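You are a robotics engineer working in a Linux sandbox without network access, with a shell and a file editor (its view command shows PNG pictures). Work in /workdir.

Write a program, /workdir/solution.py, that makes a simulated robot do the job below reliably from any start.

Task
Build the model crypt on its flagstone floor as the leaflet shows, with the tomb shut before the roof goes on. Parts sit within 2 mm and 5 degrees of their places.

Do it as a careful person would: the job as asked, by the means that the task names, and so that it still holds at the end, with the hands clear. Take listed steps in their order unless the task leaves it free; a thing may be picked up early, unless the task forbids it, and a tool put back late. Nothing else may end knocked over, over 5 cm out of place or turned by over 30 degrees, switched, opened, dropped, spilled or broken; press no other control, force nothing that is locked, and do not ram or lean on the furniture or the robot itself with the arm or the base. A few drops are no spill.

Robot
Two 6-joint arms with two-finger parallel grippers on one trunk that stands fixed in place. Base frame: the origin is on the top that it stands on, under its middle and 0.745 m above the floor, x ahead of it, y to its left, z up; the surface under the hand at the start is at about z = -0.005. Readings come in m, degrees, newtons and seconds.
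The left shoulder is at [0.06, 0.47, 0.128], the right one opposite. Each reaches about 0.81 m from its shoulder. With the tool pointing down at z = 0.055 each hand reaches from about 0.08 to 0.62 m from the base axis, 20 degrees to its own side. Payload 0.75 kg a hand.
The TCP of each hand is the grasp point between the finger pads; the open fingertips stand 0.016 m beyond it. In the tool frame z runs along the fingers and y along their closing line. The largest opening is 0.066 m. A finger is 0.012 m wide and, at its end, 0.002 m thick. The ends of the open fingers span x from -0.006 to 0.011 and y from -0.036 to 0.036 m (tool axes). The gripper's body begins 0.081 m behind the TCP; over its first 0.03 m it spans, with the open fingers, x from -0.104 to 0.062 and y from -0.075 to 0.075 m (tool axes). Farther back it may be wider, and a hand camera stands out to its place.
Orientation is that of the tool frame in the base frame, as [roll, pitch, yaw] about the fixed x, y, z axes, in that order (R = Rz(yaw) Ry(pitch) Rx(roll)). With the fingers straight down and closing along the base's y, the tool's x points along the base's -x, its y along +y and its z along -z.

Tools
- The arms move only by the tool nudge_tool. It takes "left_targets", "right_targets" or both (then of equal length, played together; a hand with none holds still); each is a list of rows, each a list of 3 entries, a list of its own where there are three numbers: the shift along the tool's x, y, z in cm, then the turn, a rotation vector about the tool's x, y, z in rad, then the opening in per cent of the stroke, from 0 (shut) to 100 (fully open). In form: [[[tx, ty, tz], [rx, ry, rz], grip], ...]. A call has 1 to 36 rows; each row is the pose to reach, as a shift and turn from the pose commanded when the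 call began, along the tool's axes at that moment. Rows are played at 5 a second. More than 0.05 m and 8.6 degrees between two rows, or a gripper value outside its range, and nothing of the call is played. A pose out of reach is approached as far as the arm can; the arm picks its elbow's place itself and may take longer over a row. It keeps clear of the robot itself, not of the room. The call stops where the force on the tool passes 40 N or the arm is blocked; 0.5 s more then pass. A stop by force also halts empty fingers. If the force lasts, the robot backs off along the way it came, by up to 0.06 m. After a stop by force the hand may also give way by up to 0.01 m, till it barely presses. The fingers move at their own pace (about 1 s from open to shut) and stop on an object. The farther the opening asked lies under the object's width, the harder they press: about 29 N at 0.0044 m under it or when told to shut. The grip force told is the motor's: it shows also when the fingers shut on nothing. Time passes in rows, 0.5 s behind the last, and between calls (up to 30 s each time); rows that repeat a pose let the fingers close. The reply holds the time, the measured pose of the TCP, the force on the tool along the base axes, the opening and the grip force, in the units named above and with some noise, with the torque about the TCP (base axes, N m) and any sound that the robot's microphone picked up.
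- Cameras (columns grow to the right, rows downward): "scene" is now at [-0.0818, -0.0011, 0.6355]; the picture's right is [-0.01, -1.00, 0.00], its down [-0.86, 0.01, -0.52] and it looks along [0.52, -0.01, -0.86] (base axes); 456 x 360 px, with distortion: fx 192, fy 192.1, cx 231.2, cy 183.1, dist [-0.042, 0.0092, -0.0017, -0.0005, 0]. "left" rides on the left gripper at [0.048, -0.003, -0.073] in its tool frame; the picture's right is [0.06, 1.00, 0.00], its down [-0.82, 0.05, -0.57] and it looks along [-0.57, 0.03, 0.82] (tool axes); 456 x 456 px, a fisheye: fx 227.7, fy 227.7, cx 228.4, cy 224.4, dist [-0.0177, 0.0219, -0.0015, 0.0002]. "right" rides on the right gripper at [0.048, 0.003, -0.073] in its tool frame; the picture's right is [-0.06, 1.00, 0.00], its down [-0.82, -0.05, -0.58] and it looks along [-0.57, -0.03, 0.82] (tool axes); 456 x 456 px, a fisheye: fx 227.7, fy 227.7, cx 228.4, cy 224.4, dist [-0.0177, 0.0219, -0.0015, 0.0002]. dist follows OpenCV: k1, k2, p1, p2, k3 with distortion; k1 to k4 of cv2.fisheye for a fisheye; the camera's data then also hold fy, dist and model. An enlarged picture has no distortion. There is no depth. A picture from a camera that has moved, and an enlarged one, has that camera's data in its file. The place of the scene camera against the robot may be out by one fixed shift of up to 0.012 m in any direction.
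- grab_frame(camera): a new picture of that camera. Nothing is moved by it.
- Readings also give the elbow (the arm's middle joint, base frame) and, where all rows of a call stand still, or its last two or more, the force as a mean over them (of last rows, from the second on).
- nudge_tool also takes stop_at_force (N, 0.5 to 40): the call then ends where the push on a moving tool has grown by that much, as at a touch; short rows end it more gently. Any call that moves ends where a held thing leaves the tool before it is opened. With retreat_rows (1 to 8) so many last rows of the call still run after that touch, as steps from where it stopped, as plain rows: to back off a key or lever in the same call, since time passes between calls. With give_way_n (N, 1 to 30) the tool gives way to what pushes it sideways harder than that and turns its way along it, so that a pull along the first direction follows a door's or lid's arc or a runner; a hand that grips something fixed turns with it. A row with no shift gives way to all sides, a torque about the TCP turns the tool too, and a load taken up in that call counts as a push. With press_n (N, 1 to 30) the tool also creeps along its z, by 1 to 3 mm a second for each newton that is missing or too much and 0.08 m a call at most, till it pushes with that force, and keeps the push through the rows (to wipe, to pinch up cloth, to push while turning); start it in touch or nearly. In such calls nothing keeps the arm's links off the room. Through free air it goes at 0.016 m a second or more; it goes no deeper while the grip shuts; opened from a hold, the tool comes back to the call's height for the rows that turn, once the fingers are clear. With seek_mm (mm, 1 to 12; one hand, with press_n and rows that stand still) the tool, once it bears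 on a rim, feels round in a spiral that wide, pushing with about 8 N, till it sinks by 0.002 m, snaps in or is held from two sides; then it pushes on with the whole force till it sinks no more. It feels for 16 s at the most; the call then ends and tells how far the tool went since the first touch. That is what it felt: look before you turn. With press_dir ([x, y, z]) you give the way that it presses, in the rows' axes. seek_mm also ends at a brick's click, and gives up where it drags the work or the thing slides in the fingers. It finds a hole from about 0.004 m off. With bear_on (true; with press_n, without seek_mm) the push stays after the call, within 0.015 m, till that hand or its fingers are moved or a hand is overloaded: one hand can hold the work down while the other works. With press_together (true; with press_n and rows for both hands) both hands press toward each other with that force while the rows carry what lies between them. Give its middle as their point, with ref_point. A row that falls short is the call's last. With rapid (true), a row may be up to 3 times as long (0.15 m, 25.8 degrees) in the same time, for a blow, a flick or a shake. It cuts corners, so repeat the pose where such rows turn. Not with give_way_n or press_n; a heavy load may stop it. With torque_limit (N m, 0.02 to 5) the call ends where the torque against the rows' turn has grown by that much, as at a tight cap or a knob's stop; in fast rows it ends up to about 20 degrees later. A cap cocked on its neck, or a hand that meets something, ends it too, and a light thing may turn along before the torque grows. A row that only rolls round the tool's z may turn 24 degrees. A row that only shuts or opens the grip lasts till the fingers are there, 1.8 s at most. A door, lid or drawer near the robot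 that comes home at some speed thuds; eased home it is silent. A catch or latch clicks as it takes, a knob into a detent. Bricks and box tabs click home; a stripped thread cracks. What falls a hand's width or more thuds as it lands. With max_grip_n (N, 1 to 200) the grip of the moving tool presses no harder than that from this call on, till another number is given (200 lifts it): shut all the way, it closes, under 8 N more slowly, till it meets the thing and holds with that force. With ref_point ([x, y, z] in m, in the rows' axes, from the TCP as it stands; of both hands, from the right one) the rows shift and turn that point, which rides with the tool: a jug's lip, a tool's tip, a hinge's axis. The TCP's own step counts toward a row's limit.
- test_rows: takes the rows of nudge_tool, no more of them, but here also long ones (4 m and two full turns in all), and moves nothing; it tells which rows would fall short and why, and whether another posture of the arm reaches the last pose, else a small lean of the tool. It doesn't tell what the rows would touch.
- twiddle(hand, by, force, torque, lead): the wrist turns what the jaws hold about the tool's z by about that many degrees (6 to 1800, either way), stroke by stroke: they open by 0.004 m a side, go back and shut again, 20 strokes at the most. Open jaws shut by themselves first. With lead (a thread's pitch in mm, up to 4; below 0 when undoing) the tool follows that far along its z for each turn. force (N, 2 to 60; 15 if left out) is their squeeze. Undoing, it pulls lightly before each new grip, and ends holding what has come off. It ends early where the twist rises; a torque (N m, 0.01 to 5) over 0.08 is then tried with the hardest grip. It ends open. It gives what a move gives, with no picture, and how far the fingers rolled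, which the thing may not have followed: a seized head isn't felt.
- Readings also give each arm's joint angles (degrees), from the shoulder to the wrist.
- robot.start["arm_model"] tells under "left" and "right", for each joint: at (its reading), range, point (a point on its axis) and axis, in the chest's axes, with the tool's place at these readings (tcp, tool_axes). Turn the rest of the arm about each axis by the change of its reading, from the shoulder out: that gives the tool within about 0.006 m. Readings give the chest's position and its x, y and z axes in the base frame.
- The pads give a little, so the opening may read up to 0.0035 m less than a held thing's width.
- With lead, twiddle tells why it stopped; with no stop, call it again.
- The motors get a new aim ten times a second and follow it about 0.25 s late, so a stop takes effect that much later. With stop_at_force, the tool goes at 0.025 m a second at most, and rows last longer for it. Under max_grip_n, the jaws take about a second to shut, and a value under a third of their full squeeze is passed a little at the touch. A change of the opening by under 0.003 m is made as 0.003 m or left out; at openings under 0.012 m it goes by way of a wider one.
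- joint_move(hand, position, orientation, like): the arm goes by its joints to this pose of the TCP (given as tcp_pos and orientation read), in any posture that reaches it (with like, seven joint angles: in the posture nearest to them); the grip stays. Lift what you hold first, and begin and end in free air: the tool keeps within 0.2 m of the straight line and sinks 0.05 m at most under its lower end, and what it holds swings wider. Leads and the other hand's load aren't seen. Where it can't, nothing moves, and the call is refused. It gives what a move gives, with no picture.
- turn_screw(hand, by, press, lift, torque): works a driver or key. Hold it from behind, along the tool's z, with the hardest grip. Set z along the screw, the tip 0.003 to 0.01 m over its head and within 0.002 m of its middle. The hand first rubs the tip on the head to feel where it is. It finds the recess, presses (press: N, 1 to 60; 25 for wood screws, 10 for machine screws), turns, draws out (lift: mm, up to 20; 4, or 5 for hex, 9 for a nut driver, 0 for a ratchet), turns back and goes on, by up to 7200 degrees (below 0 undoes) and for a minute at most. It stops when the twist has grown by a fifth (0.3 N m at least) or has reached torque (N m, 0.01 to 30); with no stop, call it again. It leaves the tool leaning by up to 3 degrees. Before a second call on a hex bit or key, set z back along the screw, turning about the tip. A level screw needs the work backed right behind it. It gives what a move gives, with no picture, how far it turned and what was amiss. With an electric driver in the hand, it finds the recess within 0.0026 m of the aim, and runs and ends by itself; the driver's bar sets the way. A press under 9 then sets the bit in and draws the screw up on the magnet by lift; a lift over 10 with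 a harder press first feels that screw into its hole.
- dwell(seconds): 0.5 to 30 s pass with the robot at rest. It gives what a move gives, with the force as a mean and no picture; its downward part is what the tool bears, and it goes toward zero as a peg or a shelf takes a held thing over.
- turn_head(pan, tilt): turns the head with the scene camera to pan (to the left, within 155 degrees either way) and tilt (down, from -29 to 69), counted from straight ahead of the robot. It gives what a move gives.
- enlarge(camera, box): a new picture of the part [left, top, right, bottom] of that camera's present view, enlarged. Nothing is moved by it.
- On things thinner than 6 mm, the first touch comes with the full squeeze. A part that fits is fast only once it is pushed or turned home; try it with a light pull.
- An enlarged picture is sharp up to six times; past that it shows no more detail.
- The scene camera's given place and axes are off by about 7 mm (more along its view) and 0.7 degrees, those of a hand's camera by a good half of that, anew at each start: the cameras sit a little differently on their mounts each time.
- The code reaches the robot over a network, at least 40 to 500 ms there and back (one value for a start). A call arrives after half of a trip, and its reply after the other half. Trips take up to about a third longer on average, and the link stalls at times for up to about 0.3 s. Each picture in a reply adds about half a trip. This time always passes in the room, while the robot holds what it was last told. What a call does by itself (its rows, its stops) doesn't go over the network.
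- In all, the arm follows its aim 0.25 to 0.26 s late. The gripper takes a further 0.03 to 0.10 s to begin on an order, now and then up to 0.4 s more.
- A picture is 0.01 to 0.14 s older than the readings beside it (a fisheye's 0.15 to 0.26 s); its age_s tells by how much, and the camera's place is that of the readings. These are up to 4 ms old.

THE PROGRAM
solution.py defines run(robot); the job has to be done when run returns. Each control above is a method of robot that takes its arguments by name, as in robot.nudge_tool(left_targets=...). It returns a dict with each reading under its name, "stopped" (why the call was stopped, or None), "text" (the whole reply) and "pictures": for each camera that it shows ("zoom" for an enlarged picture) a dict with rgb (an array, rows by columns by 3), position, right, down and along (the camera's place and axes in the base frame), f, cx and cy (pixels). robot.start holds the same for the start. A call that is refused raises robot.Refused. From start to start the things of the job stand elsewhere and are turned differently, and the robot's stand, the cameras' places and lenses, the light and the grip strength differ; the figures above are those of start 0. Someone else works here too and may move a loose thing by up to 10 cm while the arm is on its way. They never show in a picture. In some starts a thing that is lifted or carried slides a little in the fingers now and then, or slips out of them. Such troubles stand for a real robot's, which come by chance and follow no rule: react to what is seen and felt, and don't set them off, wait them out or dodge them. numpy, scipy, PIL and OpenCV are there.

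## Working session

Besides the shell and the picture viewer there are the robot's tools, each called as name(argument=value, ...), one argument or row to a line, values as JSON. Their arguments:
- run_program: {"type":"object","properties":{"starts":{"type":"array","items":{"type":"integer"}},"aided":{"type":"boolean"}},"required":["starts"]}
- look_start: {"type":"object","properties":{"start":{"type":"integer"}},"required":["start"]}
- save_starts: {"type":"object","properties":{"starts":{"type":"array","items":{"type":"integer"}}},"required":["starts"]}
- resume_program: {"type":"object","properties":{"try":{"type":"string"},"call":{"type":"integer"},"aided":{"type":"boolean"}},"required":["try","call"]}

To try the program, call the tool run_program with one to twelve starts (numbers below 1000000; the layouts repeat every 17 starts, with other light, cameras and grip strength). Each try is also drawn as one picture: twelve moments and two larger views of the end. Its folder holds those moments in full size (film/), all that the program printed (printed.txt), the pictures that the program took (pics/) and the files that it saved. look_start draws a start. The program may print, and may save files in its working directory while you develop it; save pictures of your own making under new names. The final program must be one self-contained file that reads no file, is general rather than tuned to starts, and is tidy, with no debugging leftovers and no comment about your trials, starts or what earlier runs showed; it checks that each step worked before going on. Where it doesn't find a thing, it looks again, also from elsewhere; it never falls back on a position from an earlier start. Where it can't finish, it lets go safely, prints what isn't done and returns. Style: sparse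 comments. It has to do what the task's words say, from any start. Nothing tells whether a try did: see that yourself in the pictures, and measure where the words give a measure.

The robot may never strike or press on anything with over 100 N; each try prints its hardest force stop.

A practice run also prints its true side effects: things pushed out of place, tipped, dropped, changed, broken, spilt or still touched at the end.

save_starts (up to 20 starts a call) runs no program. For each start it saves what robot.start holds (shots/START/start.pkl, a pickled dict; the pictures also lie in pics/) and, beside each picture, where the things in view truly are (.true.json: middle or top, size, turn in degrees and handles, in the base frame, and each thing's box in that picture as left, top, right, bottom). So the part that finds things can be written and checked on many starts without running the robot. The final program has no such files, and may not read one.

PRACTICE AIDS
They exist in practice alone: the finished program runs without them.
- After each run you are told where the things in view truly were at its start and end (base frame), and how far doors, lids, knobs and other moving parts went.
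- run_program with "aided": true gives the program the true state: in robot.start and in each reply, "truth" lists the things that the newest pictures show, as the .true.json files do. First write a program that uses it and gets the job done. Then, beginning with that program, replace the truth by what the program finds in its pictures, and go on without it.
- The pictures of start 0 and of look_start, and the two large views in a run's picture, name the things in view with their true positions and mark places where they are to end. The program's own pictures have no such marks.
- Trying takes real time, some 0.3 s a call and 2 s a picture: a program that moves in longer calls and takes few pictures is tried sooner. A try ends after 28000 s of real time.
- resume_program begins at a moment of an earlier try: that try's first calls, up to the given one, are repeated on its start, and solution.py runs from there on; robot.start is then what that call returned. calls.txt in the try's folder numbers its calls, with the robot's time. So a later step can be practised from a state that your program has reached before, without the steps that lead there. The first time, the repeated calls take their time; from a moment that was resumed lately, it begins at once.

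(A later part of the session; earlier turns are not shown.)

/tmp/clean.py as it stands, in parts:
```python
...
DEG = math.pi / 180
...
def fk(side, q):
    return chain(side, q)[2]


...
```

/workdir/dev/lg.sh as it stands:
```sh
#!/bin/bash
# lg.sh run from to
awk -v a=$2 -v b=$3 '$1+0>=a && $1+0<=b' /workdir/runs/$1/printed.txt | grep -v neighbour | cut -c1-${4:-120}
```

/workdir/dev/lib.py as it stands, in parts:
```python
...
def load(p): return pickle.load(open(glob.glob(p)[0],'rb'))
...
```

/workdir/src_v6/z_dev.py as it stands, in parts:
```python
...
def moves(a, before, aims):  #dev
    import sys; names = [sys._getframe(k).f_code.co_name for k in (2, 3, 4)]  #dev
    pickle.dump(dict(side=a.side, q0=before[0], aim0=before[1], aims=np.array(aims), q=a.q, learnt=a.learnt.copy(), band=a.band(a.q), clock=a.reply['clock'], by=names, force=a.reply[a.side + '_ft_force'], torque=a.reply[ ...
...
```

```bash
cd /workdir/dev; ./lg.sh 039_start127 1830 2400 220 | grep -v 'seated pillar\|side left\|  crypt\|  hold' | cut -c1-260 | head -90; grep -n "Looking again\|slipped\|Not done" ../runs/039_start127/printed.txt | cut -c1-250
```

```text
1830   seat 2.91 2.47 [0.1 -1.5 2.6 0.2 0.3 -0.0]
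1835   lower -4.09 [0.3 0.0 2.6 0.6 -0.3 0.2]
1835   seat 3.09 2.52 [0.3 -0.2 2.4 0.4 -0.2 0.1]
1844   hover 2 [-0.7 0.2 0.5] [0.6 0.2 2.6 -0.0 -0.6 -0.0]
1845   seat 8.63 8.02 [-0.1 1.9 8.0 0.7 0.1 -0.3]
1856   hover 2 [0.6 0.1 1.4] [0.2 0.2 1.7 -0.1 -0.6 0.0]
1857   seat 10.21 8.63 [0.1 -0.7 8.3 1.0 -0.7 -0.3]
1871   hover 4 [0.2 0.1 0.0] [0.8 -1.0 1.3 -0.3 -0.3 -0.2]
1872   seat 9.43 8.16 [1.7 0.9 8.4 0.7 0.7 -0.4]
1885   hover 3 [0.6 -0.6 -0.0] [0.0 -0.1 3.1 -0.1 -0.3 0.0]
1886   seat 8.03 6.62 [-1.9 0.0 6.0 0.1 -1.5 -0.2]
1900   hover 5 [-0.5 0.9 1.2] [0.9 -0.9 0.4 -0.2 -0.2 -0.2]
1901   seat 11.24 9.66 [0.7 -1.1 9.3 1.0 -0.8 0.0]
1911   hover 1 [0.3 -0.1 -0.1] [0.8 -0.9 0.4 -0.3 -0.3 -0.2]
1912   seat 10.00 9.01 [0.7 1.6 8.9 0.8 -0.3 0.1]
1928 recheck floor 0.49 [-1.3 0.6 0.2 0.3 1.5 -0.7]
1928 survey k256 {} []
1959 recheck floor 0.53 [-0.2 -0.0 0.2 -0.1 0.1 0.0]
1959 survey k257 {} []
1989 recheck floor 0.53 [-0.1 -0.0 0.2 -0.1 0.1 -0.0]
1989 survey k258 {} []
2020 recheck floor 0.53 [-0.1 0.0 0.2 -0.1 0.1 0.0]
2020 survey k259 {} []
2050 recheck floor 0.53 [-0.1 -0.0 0.2 -0.0 0.1 0.0]
2050 survey k260 {} []
2081 recheck floor 0.53 [-0.2 -0.1 0.3 -0.1 0.1 -0.0]
2081 survey k261 {} []
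2111 recheck floor 0.53 [-0.1 -0.0 0.2 -0.1 0.1 0.0]
2111 survey k262 {} []
170:Looking again: mishap
171:The pillar slipped out.
322:Looking again: mishap
323:The window wall slipped out.
342:Looking again: the window wall is not where it was
432:Looking again: mishap
433:The door wall slipped out.
526:Looking again: mishap
527:The roof slipped out.
547:Looking again: no way is found to the roof
576:Looking again: the roof is not where it was
587:Looking again: the roof is not where it was
613:Looking again: the roof is not where it was
624:Looking again: the roof is not where it was
806:Looking again: the roof does not go in
809:Looking again: the arm stopped: stopped in row 3 (right hand): the force on the tool passed its limit at 82 N (the readings are from after the stop); the commanded pose is now the measured one
812:Looking again: the arm stopped: stopped in row 3 (right hand): the force on the tool passed its limit at 72 N (the readings are from after the stop); the commanded pose is now the measured one
815:Looking again: the arm stopped: stopped in row 3 (right hand): the force on the tool passed its limit at 84 N (the readings are from after the stop); the commanded pose is now the measured one
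818:Looking again: the arm stopped: stopped in row 3 (right hand): the force on the tool passed its limit at 66 N (the readings are from after the stop); the commanded pose is now the measured one
821:Looking again: the arm stopped: stopped in row 3 (right hand): the force on the tool passed its limit at 88 N (the readings are from after the stop); the commanded pose is now the measured one
824:Looking again: the arm stopped: stopped in row 3 (right hand): the force on the tool passed its limit at 121 N (the readings are from after the stop); the commanded pose is now the measured one
827:Looking again: the arm stopped: stopped in row 3 (right hand): the force on the tool passed its limit at 80 N (the readings are from after the stop); the commanded pose is now the measured one
828:Not done: roof, battlement, battlement, brazier, brazier
```

```bash
cd /workdir/dev; rm -f ../pics/a.png; python3 kv.py 039_start127 0.55 3 172 173 179 197 220 221 && ls -la ../pics/a.png
```

```text
-rw-r--r-- 1 agent agent 683683 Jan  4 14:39 ../pics/a.png
```

View /workdir/pics/a.png

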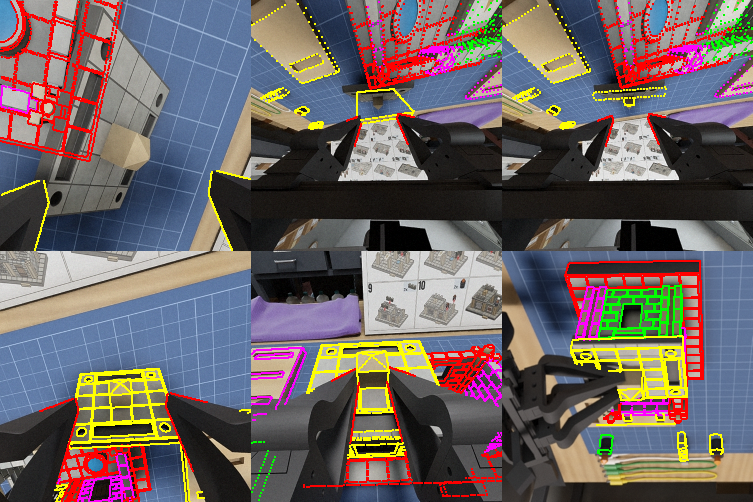

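```bash
cd /workdir/dev; cat mv.py | head -20; python3 - <<'E'
from mv import *
import pickle
f=open('/workdir/runs/039_start127/moves.pkl','rb'); M=[]
while True:
    try: M.append(pickle.load(f))
    except EOFError: break
for m in M:
    if 1905<m['clock']<1995:
        T=fk(m['side'],m['q']); A=fk(m['side'],m['aims'][-1])
        print('%.0f'%m['clock'],m['side'],m['by'],len(m['aims']),(T[:3,3]*1000).round(),T[:3,2].round(2),T[:3,0].round(2),(A[:3,3]*1000).round(),(m['q']/DEG).round(),m['force'])
E
grep -n "" ../runs/039_start127/calls.txt | awk '{print}' | tail -30 | cut -c1-200
```

```text
from lib import *
def mload(run):
    f=open(glob.glob(f'/workdir/runs/{run}/moves.pkl')[0],'rb'); out=[]
    while True:
        try: out.append(pickle.load(f))
        except EOFError: return out
if __name__=='__main__':
    np.set_printoptions(precision=0)
    for m in mload(sys.argv[1]):
        if float(sys.argv[2])<=m['clock']<=float(sys.argv[3]):
            print('%.1f'%m['clock'],m['side'][0],m['by'][1],len(m['aims']),m['aims'][-1]/DEG,'dq',(m['q']-m['aims'][-1])/DEG,'at',fk(m['side'],m['q'])[:3,3]/MM,'F',np.array(m['force']))
1906 right ['follow', 'travel', 'rise'] 3 [309. 107. 118.] [ 0.98  0.12 -0.15] [0.15 0.03 0.99] [309. 109. 151.] [ 85.  53.  58. -86.  75. -71.] [-0.2, 1.9, -4.4]
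1911 right ['follow', 'hover', 'insert'] 2 [309. 110. 116.] [ 0.98  0.12 -0.16] [0.16 0.04 0.99] [313. 111. 128.] [ 84.  54.  56. -86.  75. -72.] [-1.6, -10.9, 2.1]
1912 right ['follow', 'insert', 'carry_out'] 2 [310. 110. 116.] [ 0.98  0.12 -0.15] [0.15 0.03 0.99] [311. 109. 115.] [ 84.  54.  57. -86.  75. -71.] [-0.7, 1.3, 5.9]
1918 right ['follow', 'travel', 'rise'] 3 [309. 109. 119.] [ 0.98  0.12 -0.17] [0.16 0.03 0.99] [309. 112. 152.] [ 85.  54.  57. -85.  75. -72.] [-0.1, -0.5, -4.4]
1920 right ['follow', 'travel', 'rise'] 11 [308. 109. 160.] [ 0.98  0.12 -0.17] [0.17 0.04 0.98] [308. 108. 194.] [ 85.  50.  55. -83.  76. -77.] [0.4, -1.1, -5.5]
1922 right ['grip', 'withdraw', 'take_stock'] 5 [308. 109. 160.] [ 0.98  0.12 -0.17] [0.17 0.04 0.98] [308. 108. 194.] [ 85.  50.  55. -83.  76. -77.] [0.3, -0.1, -3.9]
1928 right ['follow', 'travel', 'park'] 29 [ 371. -472.  225.] [-0.   -0.08 -1.  ] [-0.01 -1.    0.08] [ 368. -472.  231.] [  2.  -9. 101.  -4.  88. -87.] [5.3, 1.0, 1.1]
1945 right ['follow', 'travel', 'move'] 36 [107. -70. 102.] [-0.06  0.96 -0.27] [-0.05  0.27  0.96] [105. -69. 103.] [ 74.   4. 149. 154.  49.  10.] [1.1, 1.5, 1.6]
1946 right ['follow', 'travel', 'move'] 4 [105. -71.  77.] [-0.07  0.96 -0.26] [-0.04  0.26  0.97] [105. -65.  53.] [ 74.  11. 150. 156.  57.   7.] [-0.9, -0.6, 3.5]
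1950 right ['grip', 'withdraw', 'take_stock'] 5 [104. -75. 106.] [-0.07  0.95 -0.29] [-0.03  0.29  0.96] [105. -71. 115.] [ 74.   1. 149. 152.  46.  13.] [-0.1, 0.5, -2.7]
1958 right ['follow', 'travel', 'park'] 36 [ 368. -445.  216.] [-0.01  0.   -1.  ] [-0.04 -1.   -0.  ] [ 371. -447.  228.] [  5.  -9. 102.   0.  87. -83.] [-0.5, -0.4, -5.3]
1959 right ['follow', 'travel', 'park'] 3 [ 370. -472.  224.] [-0.   -0.08 -1.  ] [-0.01 -1.    0.08] [ 372. -473.  236.] [  3.  -9. 101.  -4.  88. -87.] [0.4, -0.4, -4.9]
1975 right ['follow', 'travel', 'move'] 36 [105. -70. 100.] [-0.07  0.96 -0.27] [-0.05  0.27  0.96] [105. -69. 103.] [ 74.   4. 149. 155.  50.  10.] [0.8, 2.2, 1.5]
1976 right ['follow', 'travel', 'move'] 4 [107. -70.  77.] [-0.06  0.96 -0.26] [-0.03  0.26  0.96] [105. -65.  53.] [ 74.  11. 150. 157.  56.   7.] [-0.5, -1.2, 2.3]
1980 right ['grip', 'withdraw', 'take_stock'] 5 [104. -74. 106.] [-0.07  0.95 -0.29] [-0.04  0.29  0.96] [106. -71. 116.] [ 74.   1. 149. 153.  46.  13.] [-0.9, -0.5, -3.7]
1988 right ['follow', 'travel', 'park'] 36 [ 369. -446.  216.] [-0.01  0.01 -1.  ] [-0.03 -1.   -0.  ] [ 371. -447.  228.] [  4.  -9. 102.   0.  87. -84.] [-0.8, 0.4, -4.9]
1989 right ['follow', 'travel', 'park'] 3 [ 370. -472.  224.] [-0.   -0.08 -1.  ] [-0.01 -1.    0.08] [ 372. -473.  236.] [  2.  -9. 101.  -4.  88. -87.] [0.0, 0.5, -4.1]
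1293:1293 2111.6 s enlarge
1294:1294 2111.7 s enlarge
1295:1295 2111.8 s enlarge
1296:1296 2111.9 s enlarge
1297:1297 2112.1 s enlarge
1298:1298 2112.2 s enlarge
1299:1299 2112.3 s enlarge
1300:1300 2112.4 s enlarge
1301:1301 2112.5 s enlarge
1302:1302 2112.6 s enlarge
1303:1303 2112.7 s enlarge
1304:1304 2112.8 s enlarge
1305:1305 2113.0 s enlarge
1306:1306 2113.1 s enlarge
1307:1307 2113.2 s enlarge
1308:1308 2113.3 s enlarge
1309:1309 2113.4 s enlarge
1310:1310 2113.5 s enlarge
1311:1311 2113.6 s enlarge
1312:1312 2113.8 s enlarge
1313:1313 2127.3 s nudge_tool
1314:1314 2128.5 s nudge_tool
1315:1315 2129.8 s nudge_tool
1316:1316 2130.7 s joint_move
1317:1317 2132.2 s nudge_tool
1318:1318 2134.0 s nudge_tool
1319:1319 2135.4 s nudge_tool
1320:1320 2136.2 s joint_move
1321:1321 2137.7 s nudge_tool
1322:1322 2139.5 s nudge_tool
```

```bash
cd /workdir; cat src/f_survey.py
```

```text
# ---------------------------------------------------------------- finding things

TABLE, MAT, FLAGSTONES = -0.005, 0.004, 0.02  # heights


def between(x, low, high, soft=0.05):
    return np.clip(np.minimum(x - low, high - x) / (2 * soft) + 0.5, 0, 1)


def in_bounds(p):
    """On the bench, and clear of the robot's mast and shoulders."""
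    x, y = p[..., 0], np.abs(p[..., 1])
    return (np.hypot(x, y) > 0.078) & (np.hypot(x - 0.06, y - 0.47) > 0.1) & (-0.03 < x) & (x < 0.68)


def direction(along):
    return np.round(np.arctan2(along[..., 1], along[..., 0]) * 8 / math.pi).astype(int) % 8


class Overview:
    """A picture of the bench, with how well each pixel matches each colour."""

    def __init__(self, view, like=None, screens=()):
        """For a close picture, like gives the white balance, and screens are shapes and poses that hide the bench."""
        self.view, self.screens, self.levels, self.close = view, screens, {}, like is not None
        if self.close:
            grid = view.on_level(np.mgrid[0.1:0.9:0.02, 0.1:0.7:0.02].reshape(2, -1).T * view.size, 0)
            here, there = (sample(v.soft, v.project(grid)) + 1 for v in (view, like.view))
            self.white = like.white * np.median(here / there, 0)
        else:
            grid = np.mgrid[0.08:0.48:0.005, -0.33:0.33:0.005, 0:1].reshape(3, -1).T
            probe = sample(view.soft, view.project(grid)) + 1
            probe = probe[np.argsort(probe[:, 0] / probe[:, 2])]
            mat, wood = (np.median(part, 0) for part in np.array_split(probe, 4)[::3])
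            self.white = np.sqrt(mat * wood)
        light = np.log(view.soft / self.white + 0.1)
        warm, green = light[..., 0] - light[..., 2], light[..., 1] - (light[..., 0] + light[..., 2]) / 2
        plain, bright = between(green, -0.12, 0.2), light[..., 1]
        lit, dim = plain * between(bright, -0.3, 9, 0.1), plain * between(bright, -9, 0.3, 0.1)
        in_light = [between(warm, -0.15, 0.22) * lit, between(warm, 0.19, 0.9) * lit]
        in_shade = [between(warm, -0.2, 0.85) * dim, between(warm, 0.22, 1.1) * dim]
        if self.close:  # the hand's shadow may fall anywhere
            in_light = in_shade = np.maximum(in_light, in_shade)
        dark, flame = between(bright, -9, -0.35, 0.1) * between(warm, -0.36, 0.8), between(warm, 0.8, 9)
        water, gold, mat = between(warm, -9, -0.65), between(warm, 0.45, 9), between(warm, -0.7, -0.2) * plain
        self.colours = np.stack([*in_light, dark, flame, water, gold, mat, np.full_like(warm, 0.8), *in_shade], -1)
        self.paper = between(warm, -0.15, 0.22) * plain * between(bright, 0.3, 9)
        self.known = np.zeros(warm.shape, np.uint8)

    def level(self, scale):
        """Edge strength in eight directions and the colour maps, at 1 / scale of the size."""
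        if scale not in self.levels:
            def small(image):
                return cv2.resize(image, None, fx=1 / scale, fy=1 / scale, interpolation=cv2.INTER_AREA)

            image = small(self.view.soft)
            gx, gy = (cv2.Scharr(image, -1, i, 1 - i, scale=1 / 32) for i in (1, 0))
            xx, yy, xy = (gx * gx).sum(2), (gy * gy).sum(2), (gx * gy).sum(2)
            power, angle = np.hypot(xx - yy, 2 * xy), np.arctan2(2 * xy, xx - yy) / 2
            maps = [power / (power + 150) * np.sin(angle - k * math.pi / 8) ** 10 for k in range(8)]
            maps = [m * (small((self.known >> k & 1).astype(np.float32)) < 0.2) for k, m in enumerate(maps)]
            maps = [0.35 * m + 0.65 * cv2.dilate(m, np.ones((3, 3))) for m in maps]
            self.levels[scale] = np.array(maps + [small(self.colours[..., k]) for k in range(len(COLOURS))])
        return self.levels[scale]

    def hues(self, shape, T, cover=()):
        """How well the picture has the colours of the shape at T."""
        eye = self.view.T[:3, 3]
        spots = shape.spots_seen(apply(inv(T), eye))
        spots = spots[~covered(eye, apply(T, spots[:, PLACE]), cover)]
        u, v = np.clip(self.view.project(apply(T, spots[:, PLACE])).round(), 0, self.view.size - 1).astype(int).T
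        colour = shaded(spots[:, COLOUR], spots[:, NORMAL] @ T[:3, :3].T)
        weight = (1.5 + spots[:, NORMAL] @ T[2, :3]) / np.sqrt(np.bincount(colour, minlength=1))[colour]
        return weight @ self.colours[v, u, colour] / (weight.sum() + 1e-9)

    def explain(self, thing, cover):
        """Notes the thing's edges, so that they don't count for another."""
        eye = self.view.T[:3, 3]
        marks = thing.shape.seen(apply(inv(thing.T), eye), MM)
        marks = marks[~covered(eye, apply(thing.T, marks[:, PLACE]), cover)]
        a, b = (self.view.project(apply(thing.T, marks[:, PLACE] + k * MM * marks[:, TANGENT])) for k in (0, 1))
        keep = self.view.holds(a, 3)
        (u, v), way = a[keep].round().astype(int).T, direction(b - a)[keep]
        for du, dv in itertools.product(range(-2, 3), repeat=2):
            self.known[v + dv, u + du] |= sum(1 << (way + k) % 8 for k in (-1, 0, 1)).astype(np.uint8)
        self.levels = {}

    def merit(self, thing, fit, cover):
        """The share of the thing's edges that shows and that nothing else explains, times its match in colour."""
        e = fit.edges
        weight = e.weight * np.where(e.marks[:, STYLE] == FINE, 0.2, 1)
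        shown = weight * ~covered(self.view.T[:3, 3], apply(thing.T, e.marks[:, PLACE]), cover)
        u, v = e.uv.round().astype(int).T
        fresh = 1 - (self.known[v, u] >> (direction(e.normal) + 4) % 8 & 1)
        share = fit.share * shown.sum() / weight.sum()
        found = shown @ (fit.hits * fresh) / (shown.sum() + 10)
        return found * self.hues(thing.shape, thing.T, cover) * min(1, 0.4 + share)

    def promising(self, shape, maps, free):
        """Patches of pixels that have the shape's main colour and edges of several directions, the best first."""
        main = maps[8 + shaded(np.bincount(shape.spots[:, COLOUR].astype(int)).argmax(), UP)].max(0) * free
        near = cv2.erode(free, np.ones((3, 3))) * cv2.dilate(main, np.ones((3, 3)))
        busy = np.array([cv2.blur(m * near, (25, 25)) for m in maps[:8]])
        busy = np.min([busy[k] + busy[k - 1] + busy[k - 2] + busy[k - 3] for k in range(8)], 0)
        worth = (cv2.blur(main, (11, 11)) > 0.2) * (cv2.blur(main, (25, 25)) > 0.2) * busy
        vu = np.argwhere((worth > 0.08) & (np.indices(worth.shape).sum(0) % 2 == 0))
        cells = vu // 20 @ (1000, 1)
        return sorted((vu[cells == cell] for cell in np.unique(cells)), key=lambda patch: -worth[tuple(patch.T)].max())

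    def matches(self, shape, turns, free, height):
        """The score, middle and orientation of the best matches in each promising patch."""
        view, eye, pad, sketches = self.view, self.view.T[:3, 3], 40, {}
        scale = 2 ** (round(2 * math.log2(max(shape.radius * view.f / eye[2] / 21, 1.4))) / 2)
        maps = self.level(scale)
        free = cv2.resize(free, maps.shape[:0:-1], interpolation=cv2.INTER_AREA)
        padded = np.pad(maps * free + 0.4 * (1 - free), ((0, 0), (pad, pad), (pad, pad)))
        strides = np.array(padded.strides) // padded.itemsize
        for vu in self.promising(shape, maps, free)[:25000 // len(turns)]:
            centres = view.on_level((vu[:, ::-1] + 0.5) * scale - 0.5, MAT + height)
            centre = centres.mean(0)
            key = tuple(np.round(4 * unit(eye - centre)))
            if key not in sketches:
                sketches[key] = np.array([shape.sketch(eye - centre, R) for R in turns])
            J = (view.project(centre + MM * np.eye(3)) - view.project(centre)) / (MM * scale)
            offset, along = sketches[key][..., PLACE] @ J, sketches[key][..., TANGENT] @ J
            colour = sketches[key][..., COLOUR].astype(int)
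            index = np.where(colour < 0, direction(along), 8 + colour) * strides[0]
            index += np.clip(np.round(offset), -pad, pad).astype(int) @ strides[:0:-1]
            weights = np.stack([norm(along), colour >= 0], 1).astype(np.float32)
            values = padded.take(index[..., None] + (vu + pad) @ strides[1:])
            score = (weights / weights.sum(2, keepdims=True) @ values).prod(1)
            if self.close:  # edge-on, a part would match any pair of lines
                marks = offset * (colour < 0)[..., None]
                bulk = np.abs(np.linalg.det(marks.transpose(0, 2, 1) @ marks))
                score *= (bulk / bulk.max())[:, None] ** 0.2
            for k in np.argsort(-score.max(1))[:12]:
                yield score[k].max(), centres[score[k].argmax()], turns[k]

    def guesses(self, shape, turns, free, count, height=0.012):
        """Unlike poses, each with one of the given orientations, at which the shape matches the free pixels."""
        kept = []
        for score, p, R in sorted(self.matches(shape, turns, free, height), key=lambda match: -match[0]):
            close = [Q for q, Q in kept if math.dist(p, q) < 0.4 * shape.radius]
            crowded = len(close) > 3 or sum(math.dist(p, q) < 2 * shape.radius for q, _ in kept) > 9
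            if score > 0.2 and len(kept) < count and not crowded and all(np.sum(Q * R) < 2.75 for Q in close):
                kept.append((p, R))
        return [pose(p - R @ shape.middle, R) for p, R in kept]

    def blot(self, mask, shape, T):
        for corners in shape.corners:
            cv2.fillConvexPoly(mask, cv2.convexHull(self.view.project(apply(T, corners)).round().astype(int)), 0)


def orientations(kind, leaning):
    """The ways in which a thing rests on a level top, or all ways."""
    rests, step = list(kind.rests), 7.5 if kind.hollows else 10
    if leaning:
        rests += [rx(tilt * DEG) @ rz(roll * DEG) for tilt in range(15, 180, 15)
                  for roll in range(0, 360 // kind.fold, 30)]
        step = 15
    return [R for rest in rests for R in kind.spun(rest, step)]


class Bench:
    """What lies where. The frame is the scene camera's, set level and to height by the crypt's floor.

    lost: things as they were last known. mistakes: things that were not where they were taken to be.
    failures: tool poses that did not work, each with a cost.
    """

    def __init__(self):
        self.things, self.mat, self.mat_half = [], np.eye(4), np.ones(2)
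        self.lost, self.mistakes, self.failures = [], [], []

    @property
    def floor(self):
        return self.things[0]

    @property
    def built(self):
        return [t for t in self.things if t.goal or t is self.floor]

    @property
    def complete(self):
        return not any(map(self.missing, PARTS))

    def crypt(self, without=None):
        """The floor and what is built on it, as one shape."""
        shape = Shape()
        for thing in self.built:
            if thing is not without:
                shape.add(thing.shape, inv(self.floor.T) @ thing.T)
        return shape.done()

    def cover(self, *subjects):
        return [(t.shape, t.T, -1.5 * MM if t.kind.hollows else 0) for t in self.things if t not in subjects]

    def locked(self, thing):
        return any(thing.goal in t.goal.locks for t in self.things if t.goal)

    def on_floor(self, thing):
        return np.all(np.abs(apply(inv(self.floor.T), thing.middle)) < (0.11, 0.07, 1))

    def forget(self, thing):
        self.things.remove(thing)
        self.lost = [t for t in self.lost[:2] if norm((t.middle - thing.middle)[:2]) > 0.04] + [thing]

    def mistaken(self, thing, within):
        """How often a thing of this kind was wrongly taken to lie about there."""
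        return sum(t.kind is thing.kind and norm(t.middle - thing.middle) < within for t in self.mistakes)

    def of(self, kind):
        return [t for t in self.things if t.kind is kind]

    def ground(self, pts):
        on_mat = np.all(np.abs(apply(inv(self.mat), pts)[:, :2]) < self.mat_half, 1)
        z = np.where(on_mat, MAT, TABLE)
        for t in self.things:
            if t.kind.hollows:
                p, corners = apply(inv(t.T), pts)[:, :2], t.shape.corners[0]
                top = np.full(len(p), corners[:, 2].max())
                for hollow in np.array(t.kind.hollows) * MM:
                    top[np.all(np.abs(p - hollow[:2]) < hollow[2:4], 1)] = hollow[4]
                z = np.where(np.all(np.abs(p) < corners.max(0)[:2] - MM, 1), t.T[2, 3] + top, z)
        return z

    def grounded(self, shape, T, eye):
        """T slid along the line of sight until the shape rests on what is below it."""
        ray = eye - apply(T, shape.middle)
        ray /= ray[2]
        marks = shape.marks(0.02)
        pts = apply(T, np.r_[shape.vertices, marks[marks[:, STYLE] != FINE, PLACE]])
        lifts = TABLE - pts[:, 2].min() + np.arange(0, 30) * MM
        pts = (pts + lifts[:, None, None] * ray).reshape(-1, 3)
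        clear = (pts[:, 2] - self.ground(pts)).reshape(len(lifts), -1).min(1) > -0.5 * MM
        return shifted(T, ray * lifts[np.argmax(clear)])

    def gap(self, thing):
        """How far the thing is from the nearest other part."""
        corners, core = thing.shape.corners[0], thing.shape.corners[0].mean(0)
        pts = apply(thing.T, np.r_[thing.shape.marks(4 * MM)[:, PLACE], (corners + core) / 2, [core]])
        return min(t.shape.distance(apply(inv(t.T), pts)).min() for t in self.things if t.kind.holds or t is self.floor)

    def possible(self, thing, lift):
        """Whether a thing can lie that high over the ground, and among the others."""
        return lift > -9 * MM and (lift < 9 * MM or self.gap(thing) < 6 * MM)

    def try_on(self, over, kind, T):
        """The thing as it fits the picture near T, and its twin. Only a close picture tells how far away it is."""
        eye, found = over.view.T[:3, 3], []
        tilt = 4 if kind.holds else 0.2
        size = 1.5 if kind is WALL_RACK else max(2.5, kind.shape.radius / MM / 20)
        depth = np.r_[0.008 * over.close * unit(eye - apply(T, kind.shape.middle)), 0, 0, 0]
        L = compact(np.c_[spread((size, size, 1), (tilt, tilt, 4)), depth])
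        T = T if over.close else self.grounded(kind.shape, T, eye)
        for twin in kind.twins(T):
            fit = Fit(kind.shape, T @ twin, L, [(over.view, self.cover())])
            resting = self.grounded(kind.shape, fit.T, eye)
            T = fit.T if over.close else resting
            thing = Thing(kind, T)
            if fit.score < 0.2 + 0.15 * self.mistaken(thing, 0.012) or not in_bounds(thing.middle):
                break
            if not over.close or self.possible(thing, T[2, 3] - resting[2, 3]):
                found.append((thing, fit))
        return found

    def find_mat(self, over):
        mask = cv2.morphologyEx((over.colours[..., COLOURS.index("mat")] > 0.5).astype(np.uint8),
                                cv2.MORPH_CLOSE, np.ones((5, 5)))
        mask = cv2.morphologyEx(mask, cv2.MORPH_OPEN, np.ones((15, 15)))
        _, labels, stats, _ = cv2.connectedComponentsWithStats(mask)
        areas = stats[1:, cv2.CC_STAT_AREA]
        uv = np.argwhere(np.isin(labels, 1 + np.flatnonzero(areas > 0.15 * areas.max())))[::3, ::-1]
        centre, size, angle = cv2.minAreaRect(over.view.on_level(uv, MAT)[:, :2].astype(np.float32))
        quarters = round(angle / 90)
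        self.mat = pose((*centre, MAT), rz((angle - 90 * quarters) * DEG))
        self.mat_half = np.roll(size, quarters) / 2

    def find_leaflet(self, over):
        """It stands behind the mat."""
        x, y = np.mgrid[0.03:0.045:0.003, -0.6:0.6:0.002]
        uv = over.view.project(apply(self.mat, np.stack([x + self.mat_half[0], y, 0 * x + TABLE - MAT], -1)))
        paper = (sample(over.paper, uv) * over.view.holds(uv)).max(0)
        middle = y[0, np.convolve(paper, np.hanning(212) ** 0.1, "same").argmax()]
        self.things.append(Thing(LEAFLET, self.mat @ pose((self.mat_half[0] + 0.025, middle, TABLE - MAT))))

    def free_pixels(self, over):
        uv = np.indices(over.view.size[::-1] // 4)[::-1].transpose(1, 2, 0) * 4 + 1.5
        free = cv2.resize(in_bounds(over.view.on_level(uv, MAT)).astype(np.float32), tuple(over.view.size))
        for t in self.things:
            if t.kind is LEAFLET or t.kind.holds and not over.close and not (t.kind is ROOF and t.goal):
                over.blot(free, t.shape, t.T)
        for shape, T in over.screens:
            over.blot(free, shape, T)
        return free

    def missing(self, kind):
        return kind.count - len(self.of(kind))

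    def candidates(self, over, kinds, leaning):
        """The missing things of these kinds as they may lie in the picture, each with its fit."""
        def guesses(kind):
            if kind is WALL_RACK:
                return [over.view.stood(wall.T, MAT + 6 * MM) @ pose((0, y * MM, -6 * MM))
                        for wall in self.of(WALL) for _, y in RACK_SLOTS]
            turns, count = orientations(kind, leaning), 20 + 4 * self.missing(kind)
            return [T for height in ((0.014, 0.04, 0.07) if over.close else (0.012,))
                    for T in over.guesses(kind.shape, turns, free, count, height)]

        free = self.free_pixels(over)
        return [pair for kind in filter(self.missing, kinds) for T in guesses(kind)
                for pair in self.try_on(over, kind, T)]

    def search(self, over, kinds, least, leaning=False):
        """Adds the things of these kinds that are missing and match the picture well enough."""
        found, new = self.candidates(over, kinds, leaning), None
        while found:
            for thing, fit in found:
                if new is None or norm(thing.middle - new.middle) < 1.6 * (thing.shape.radius + new.shape.radius):
                    thing.score = over.merit(thing, fit, self.cover())
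            new, _ = found.pop(int(np.argmax([thing.score for thing, _ in found])))
            if new.score < least:
                break
            if self.missing(new.kind):
                over.explain(new, self.cover())
                self.things.append(new)

    def suspects(self, over):
        """The best matches of missing parts in a close picture."""
        self.account(over)
        found = self.candidates(over, PARTS, leaning=True)
        for thing, fit in found:
            thing.score = over.merit(thing, fit, self.cover()) * purity(over.view, thing, thing.T, self.cover())
        return sorted((thing for thing, _ in found), key=lambda t: -t.score)[:10]

    def confirm(self, overs):
        """Adds the suspect that best matches close pictures from several sides, if it matches well enough."""
        self.follow(overs)
        cover = self.cover()
        suspects = [thing for over in overs for thing in self.suspects(over)]
        suspects += [Thing(t.kind, t.T) for t in self.lost if self.missing(t.kind)]
        for thing in suspects:
            thing.T = Fit(thing.shape, thing.T, spread(3, 5), [(over.view, cover) for over in overs]).T
            fits = [Fit(thing.shape, thing.T, spread(0.6, 0.5), [(over.view, cover)]) for over in overs]
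            total = sum(f.share * f.score * purity(over.view, thing, f.T, cover) for f, over in zip(fits, overs))
            hues = np.median([over.hues(thing.shape, thing.T, cover) for over in overs])
            has_room = self.gap(thing) > -3 * MM
            thing.score = has_room * total / (0.25 + sum(f.share for f in fits)) * min(hues + 0.25, 1)
        for new in sorted(suspects, key=lambda t: t.score)[-1:]:
            note('confirm', new.name, new.score, new.middle / MM)  #dev
            if new.score > 0.36:
                new.certain = True
                self.things.append(new)
                self.name_walls(overs[0].view)
        return suspects  #dev

    def name_walls(self, view):
        """Tells new walls apart by where their faces differ from stone."""
        names = [goal.name for goal in GOALS if goal.name in OPENINGS]
        walls, costs = [], []
        z, x = np.mgrid[13:44, -26:27]
        for wall in self.of(WALL):
            if wall.name in names:
                names.remove(wall.name)
                continue
            y = np.full(x.shape, 5 * np.sign(apply(inv(wall.T), view.T[:3, 3])[1]))
            face = np.log(sample(view.soft, view.project(apply(wall.T, np.stack([x, y, z], -1) * MM))) + 5)
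            odd = norm(face - np.median(face[np.abs(x) > 20], 0)) > 0.55
            walls.append(wall)
            costs.append({name: np.mean(odd != ((np.abs(x) < hole[0]) & (z > hole[1]) if hole else False))
                          for name, hole in OPENINGS.items()})
        table = np.reshape([cost[name] for cost in costs for name in names], (len(walls), len(names)))
        for i, j in zip(*linear_sum_assignment(table)):
            walls[i].name, walls[i].shape = names[j], WALL_SHAPES[names[j]]

    def look_for_missing(self, over):
        self.account(over)
        self.search(over, [WALL, ROOF, PILLAR_RACK], 0.42)
        self.search(over, [WALL_RACK], 0.42)
        for wall in self.of(WALL):
            if wall.name == WALL.name:
                wall.T = self.grounded(wall.shape, wall.T, over.view.T[:3, 3])
        for least, leaning in ((0.5, False), (0.42, False), (0.44, True), (0.38, False)):
            self.search(over, PARTS, least, leaning)
        self.name_walls(over.view)

    def find_floor(self, over, shape):
        view, fits = over.view, []
        free = np.ones(over.known.shape, np.float32) if self.things else self.free_pixels(over)
        for T in over.guesses(FLOOR.shape, orientations(FLOOR, False), free, 4):
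            L = np.c_[spread(5, (0.6, 0.6, 3)), np.r_[0.012 * unit(view.T[:3, 3] - T[:3, 3]), 0, 0, 0]]
            fits += [Fit(shape, T @ pose(R=rz(turn * DEG)), L, [(view, ())]) for turn in (-3, 3, 177, 183)]
        if not fits or best(fits).score < 0.3:
            raise Trouble("the floor is not in sight")
        return Fit(shape, best(fits).T, spread(20, 2), [(view, ())], search=False)

    def move_floor(self, T):
        change = T @ inv(self.floor.T)
        for thing in self.built:
            thing.T = change @ thing.T

    def set_up(self, over):
        """Finds the floor, mat and leaflet, and returns the correction of the camera's pose."""
        view, T = over.view, self.find_floor(over, FLOOR.shape).T
        level = view.stood(T, FLAGSTONES)
        view.T = level @ inv(T) @ view.T
        self.things.append(Thing(FLOOR, level))
        self.find_mat(over)
        self.find_leaflet(over)
        return level @ inv(T)

    def recheck(self, over):
        """Finds the floor afresh, and forgets the loose things that are gone from where they were."""
        view = over.view
        fit = Fit(self.crypt(), self.floor.T, spread((3, 3, 1), (0.3, 0.3, 2)), [(view, self.cover(*self.built))])
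        note('recheck floor', fit.score, delta(self.floor.T, fit.T) / U)  #dev
        if fit.score < 0.55:
            with contextlib.suppress(Trouble):
                fit = best([fit, self.find_floor(over, self.crypt())])
        self.move_floor(view.stood(fit.T, FLAGSTONES))
        for thing in [t for t in self.things if t not in self.built and t.kind is not LEAFLET and t.middle[2] < 0.13]:
            cover = self.cover(thing)
            fit = Fit(thing.shape, thing.T, spread(2, 2), [(view, cover)])
            if thing in self.mistakes or fit.share > 0.35 and over.merit(Thing(thing.kind, fit.T), fit, cover) < 0.3:
                note('gone', thing.name, fit.score, fit.share)  #dev
                self.forget(thing)

    def account(self, over):
        """Notes the edges of all known things."""
        for thing in (t for t in self.things if t.kind is not LEAFLET):
            L = spread(1.5 + over.close * (thing not in self.built), 1)
            fit = Fit(thing.shape, thing.T, L, [(over.view, self.cover(thing))])
            over.explain(Thing(thing.kind, fit.T), self.cover(thing))

    def follow(self, overs):
        """Measures the loose parts in close pictures afresh, since a falling part may have knocked them."""
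        for thing in (t for t in self.things if t.kind.holds and not t.goal):
            sights = [(over.view, self.cover(thing)) for over in overs]
            fit = best([Fit(thing.shape, thing.T, spread(*doubt), sights) for doubt in ((2, 1), (2, 6), (4, 8))], 0.03)
            if fit.share > 0: note('follow', thing.name, fit.score, fit.share, delta(thing.T, fit.T) / U)  #dev
            if fit.score > 0.3 and fit.share > 0.4:
                thing.T = fit.T
```

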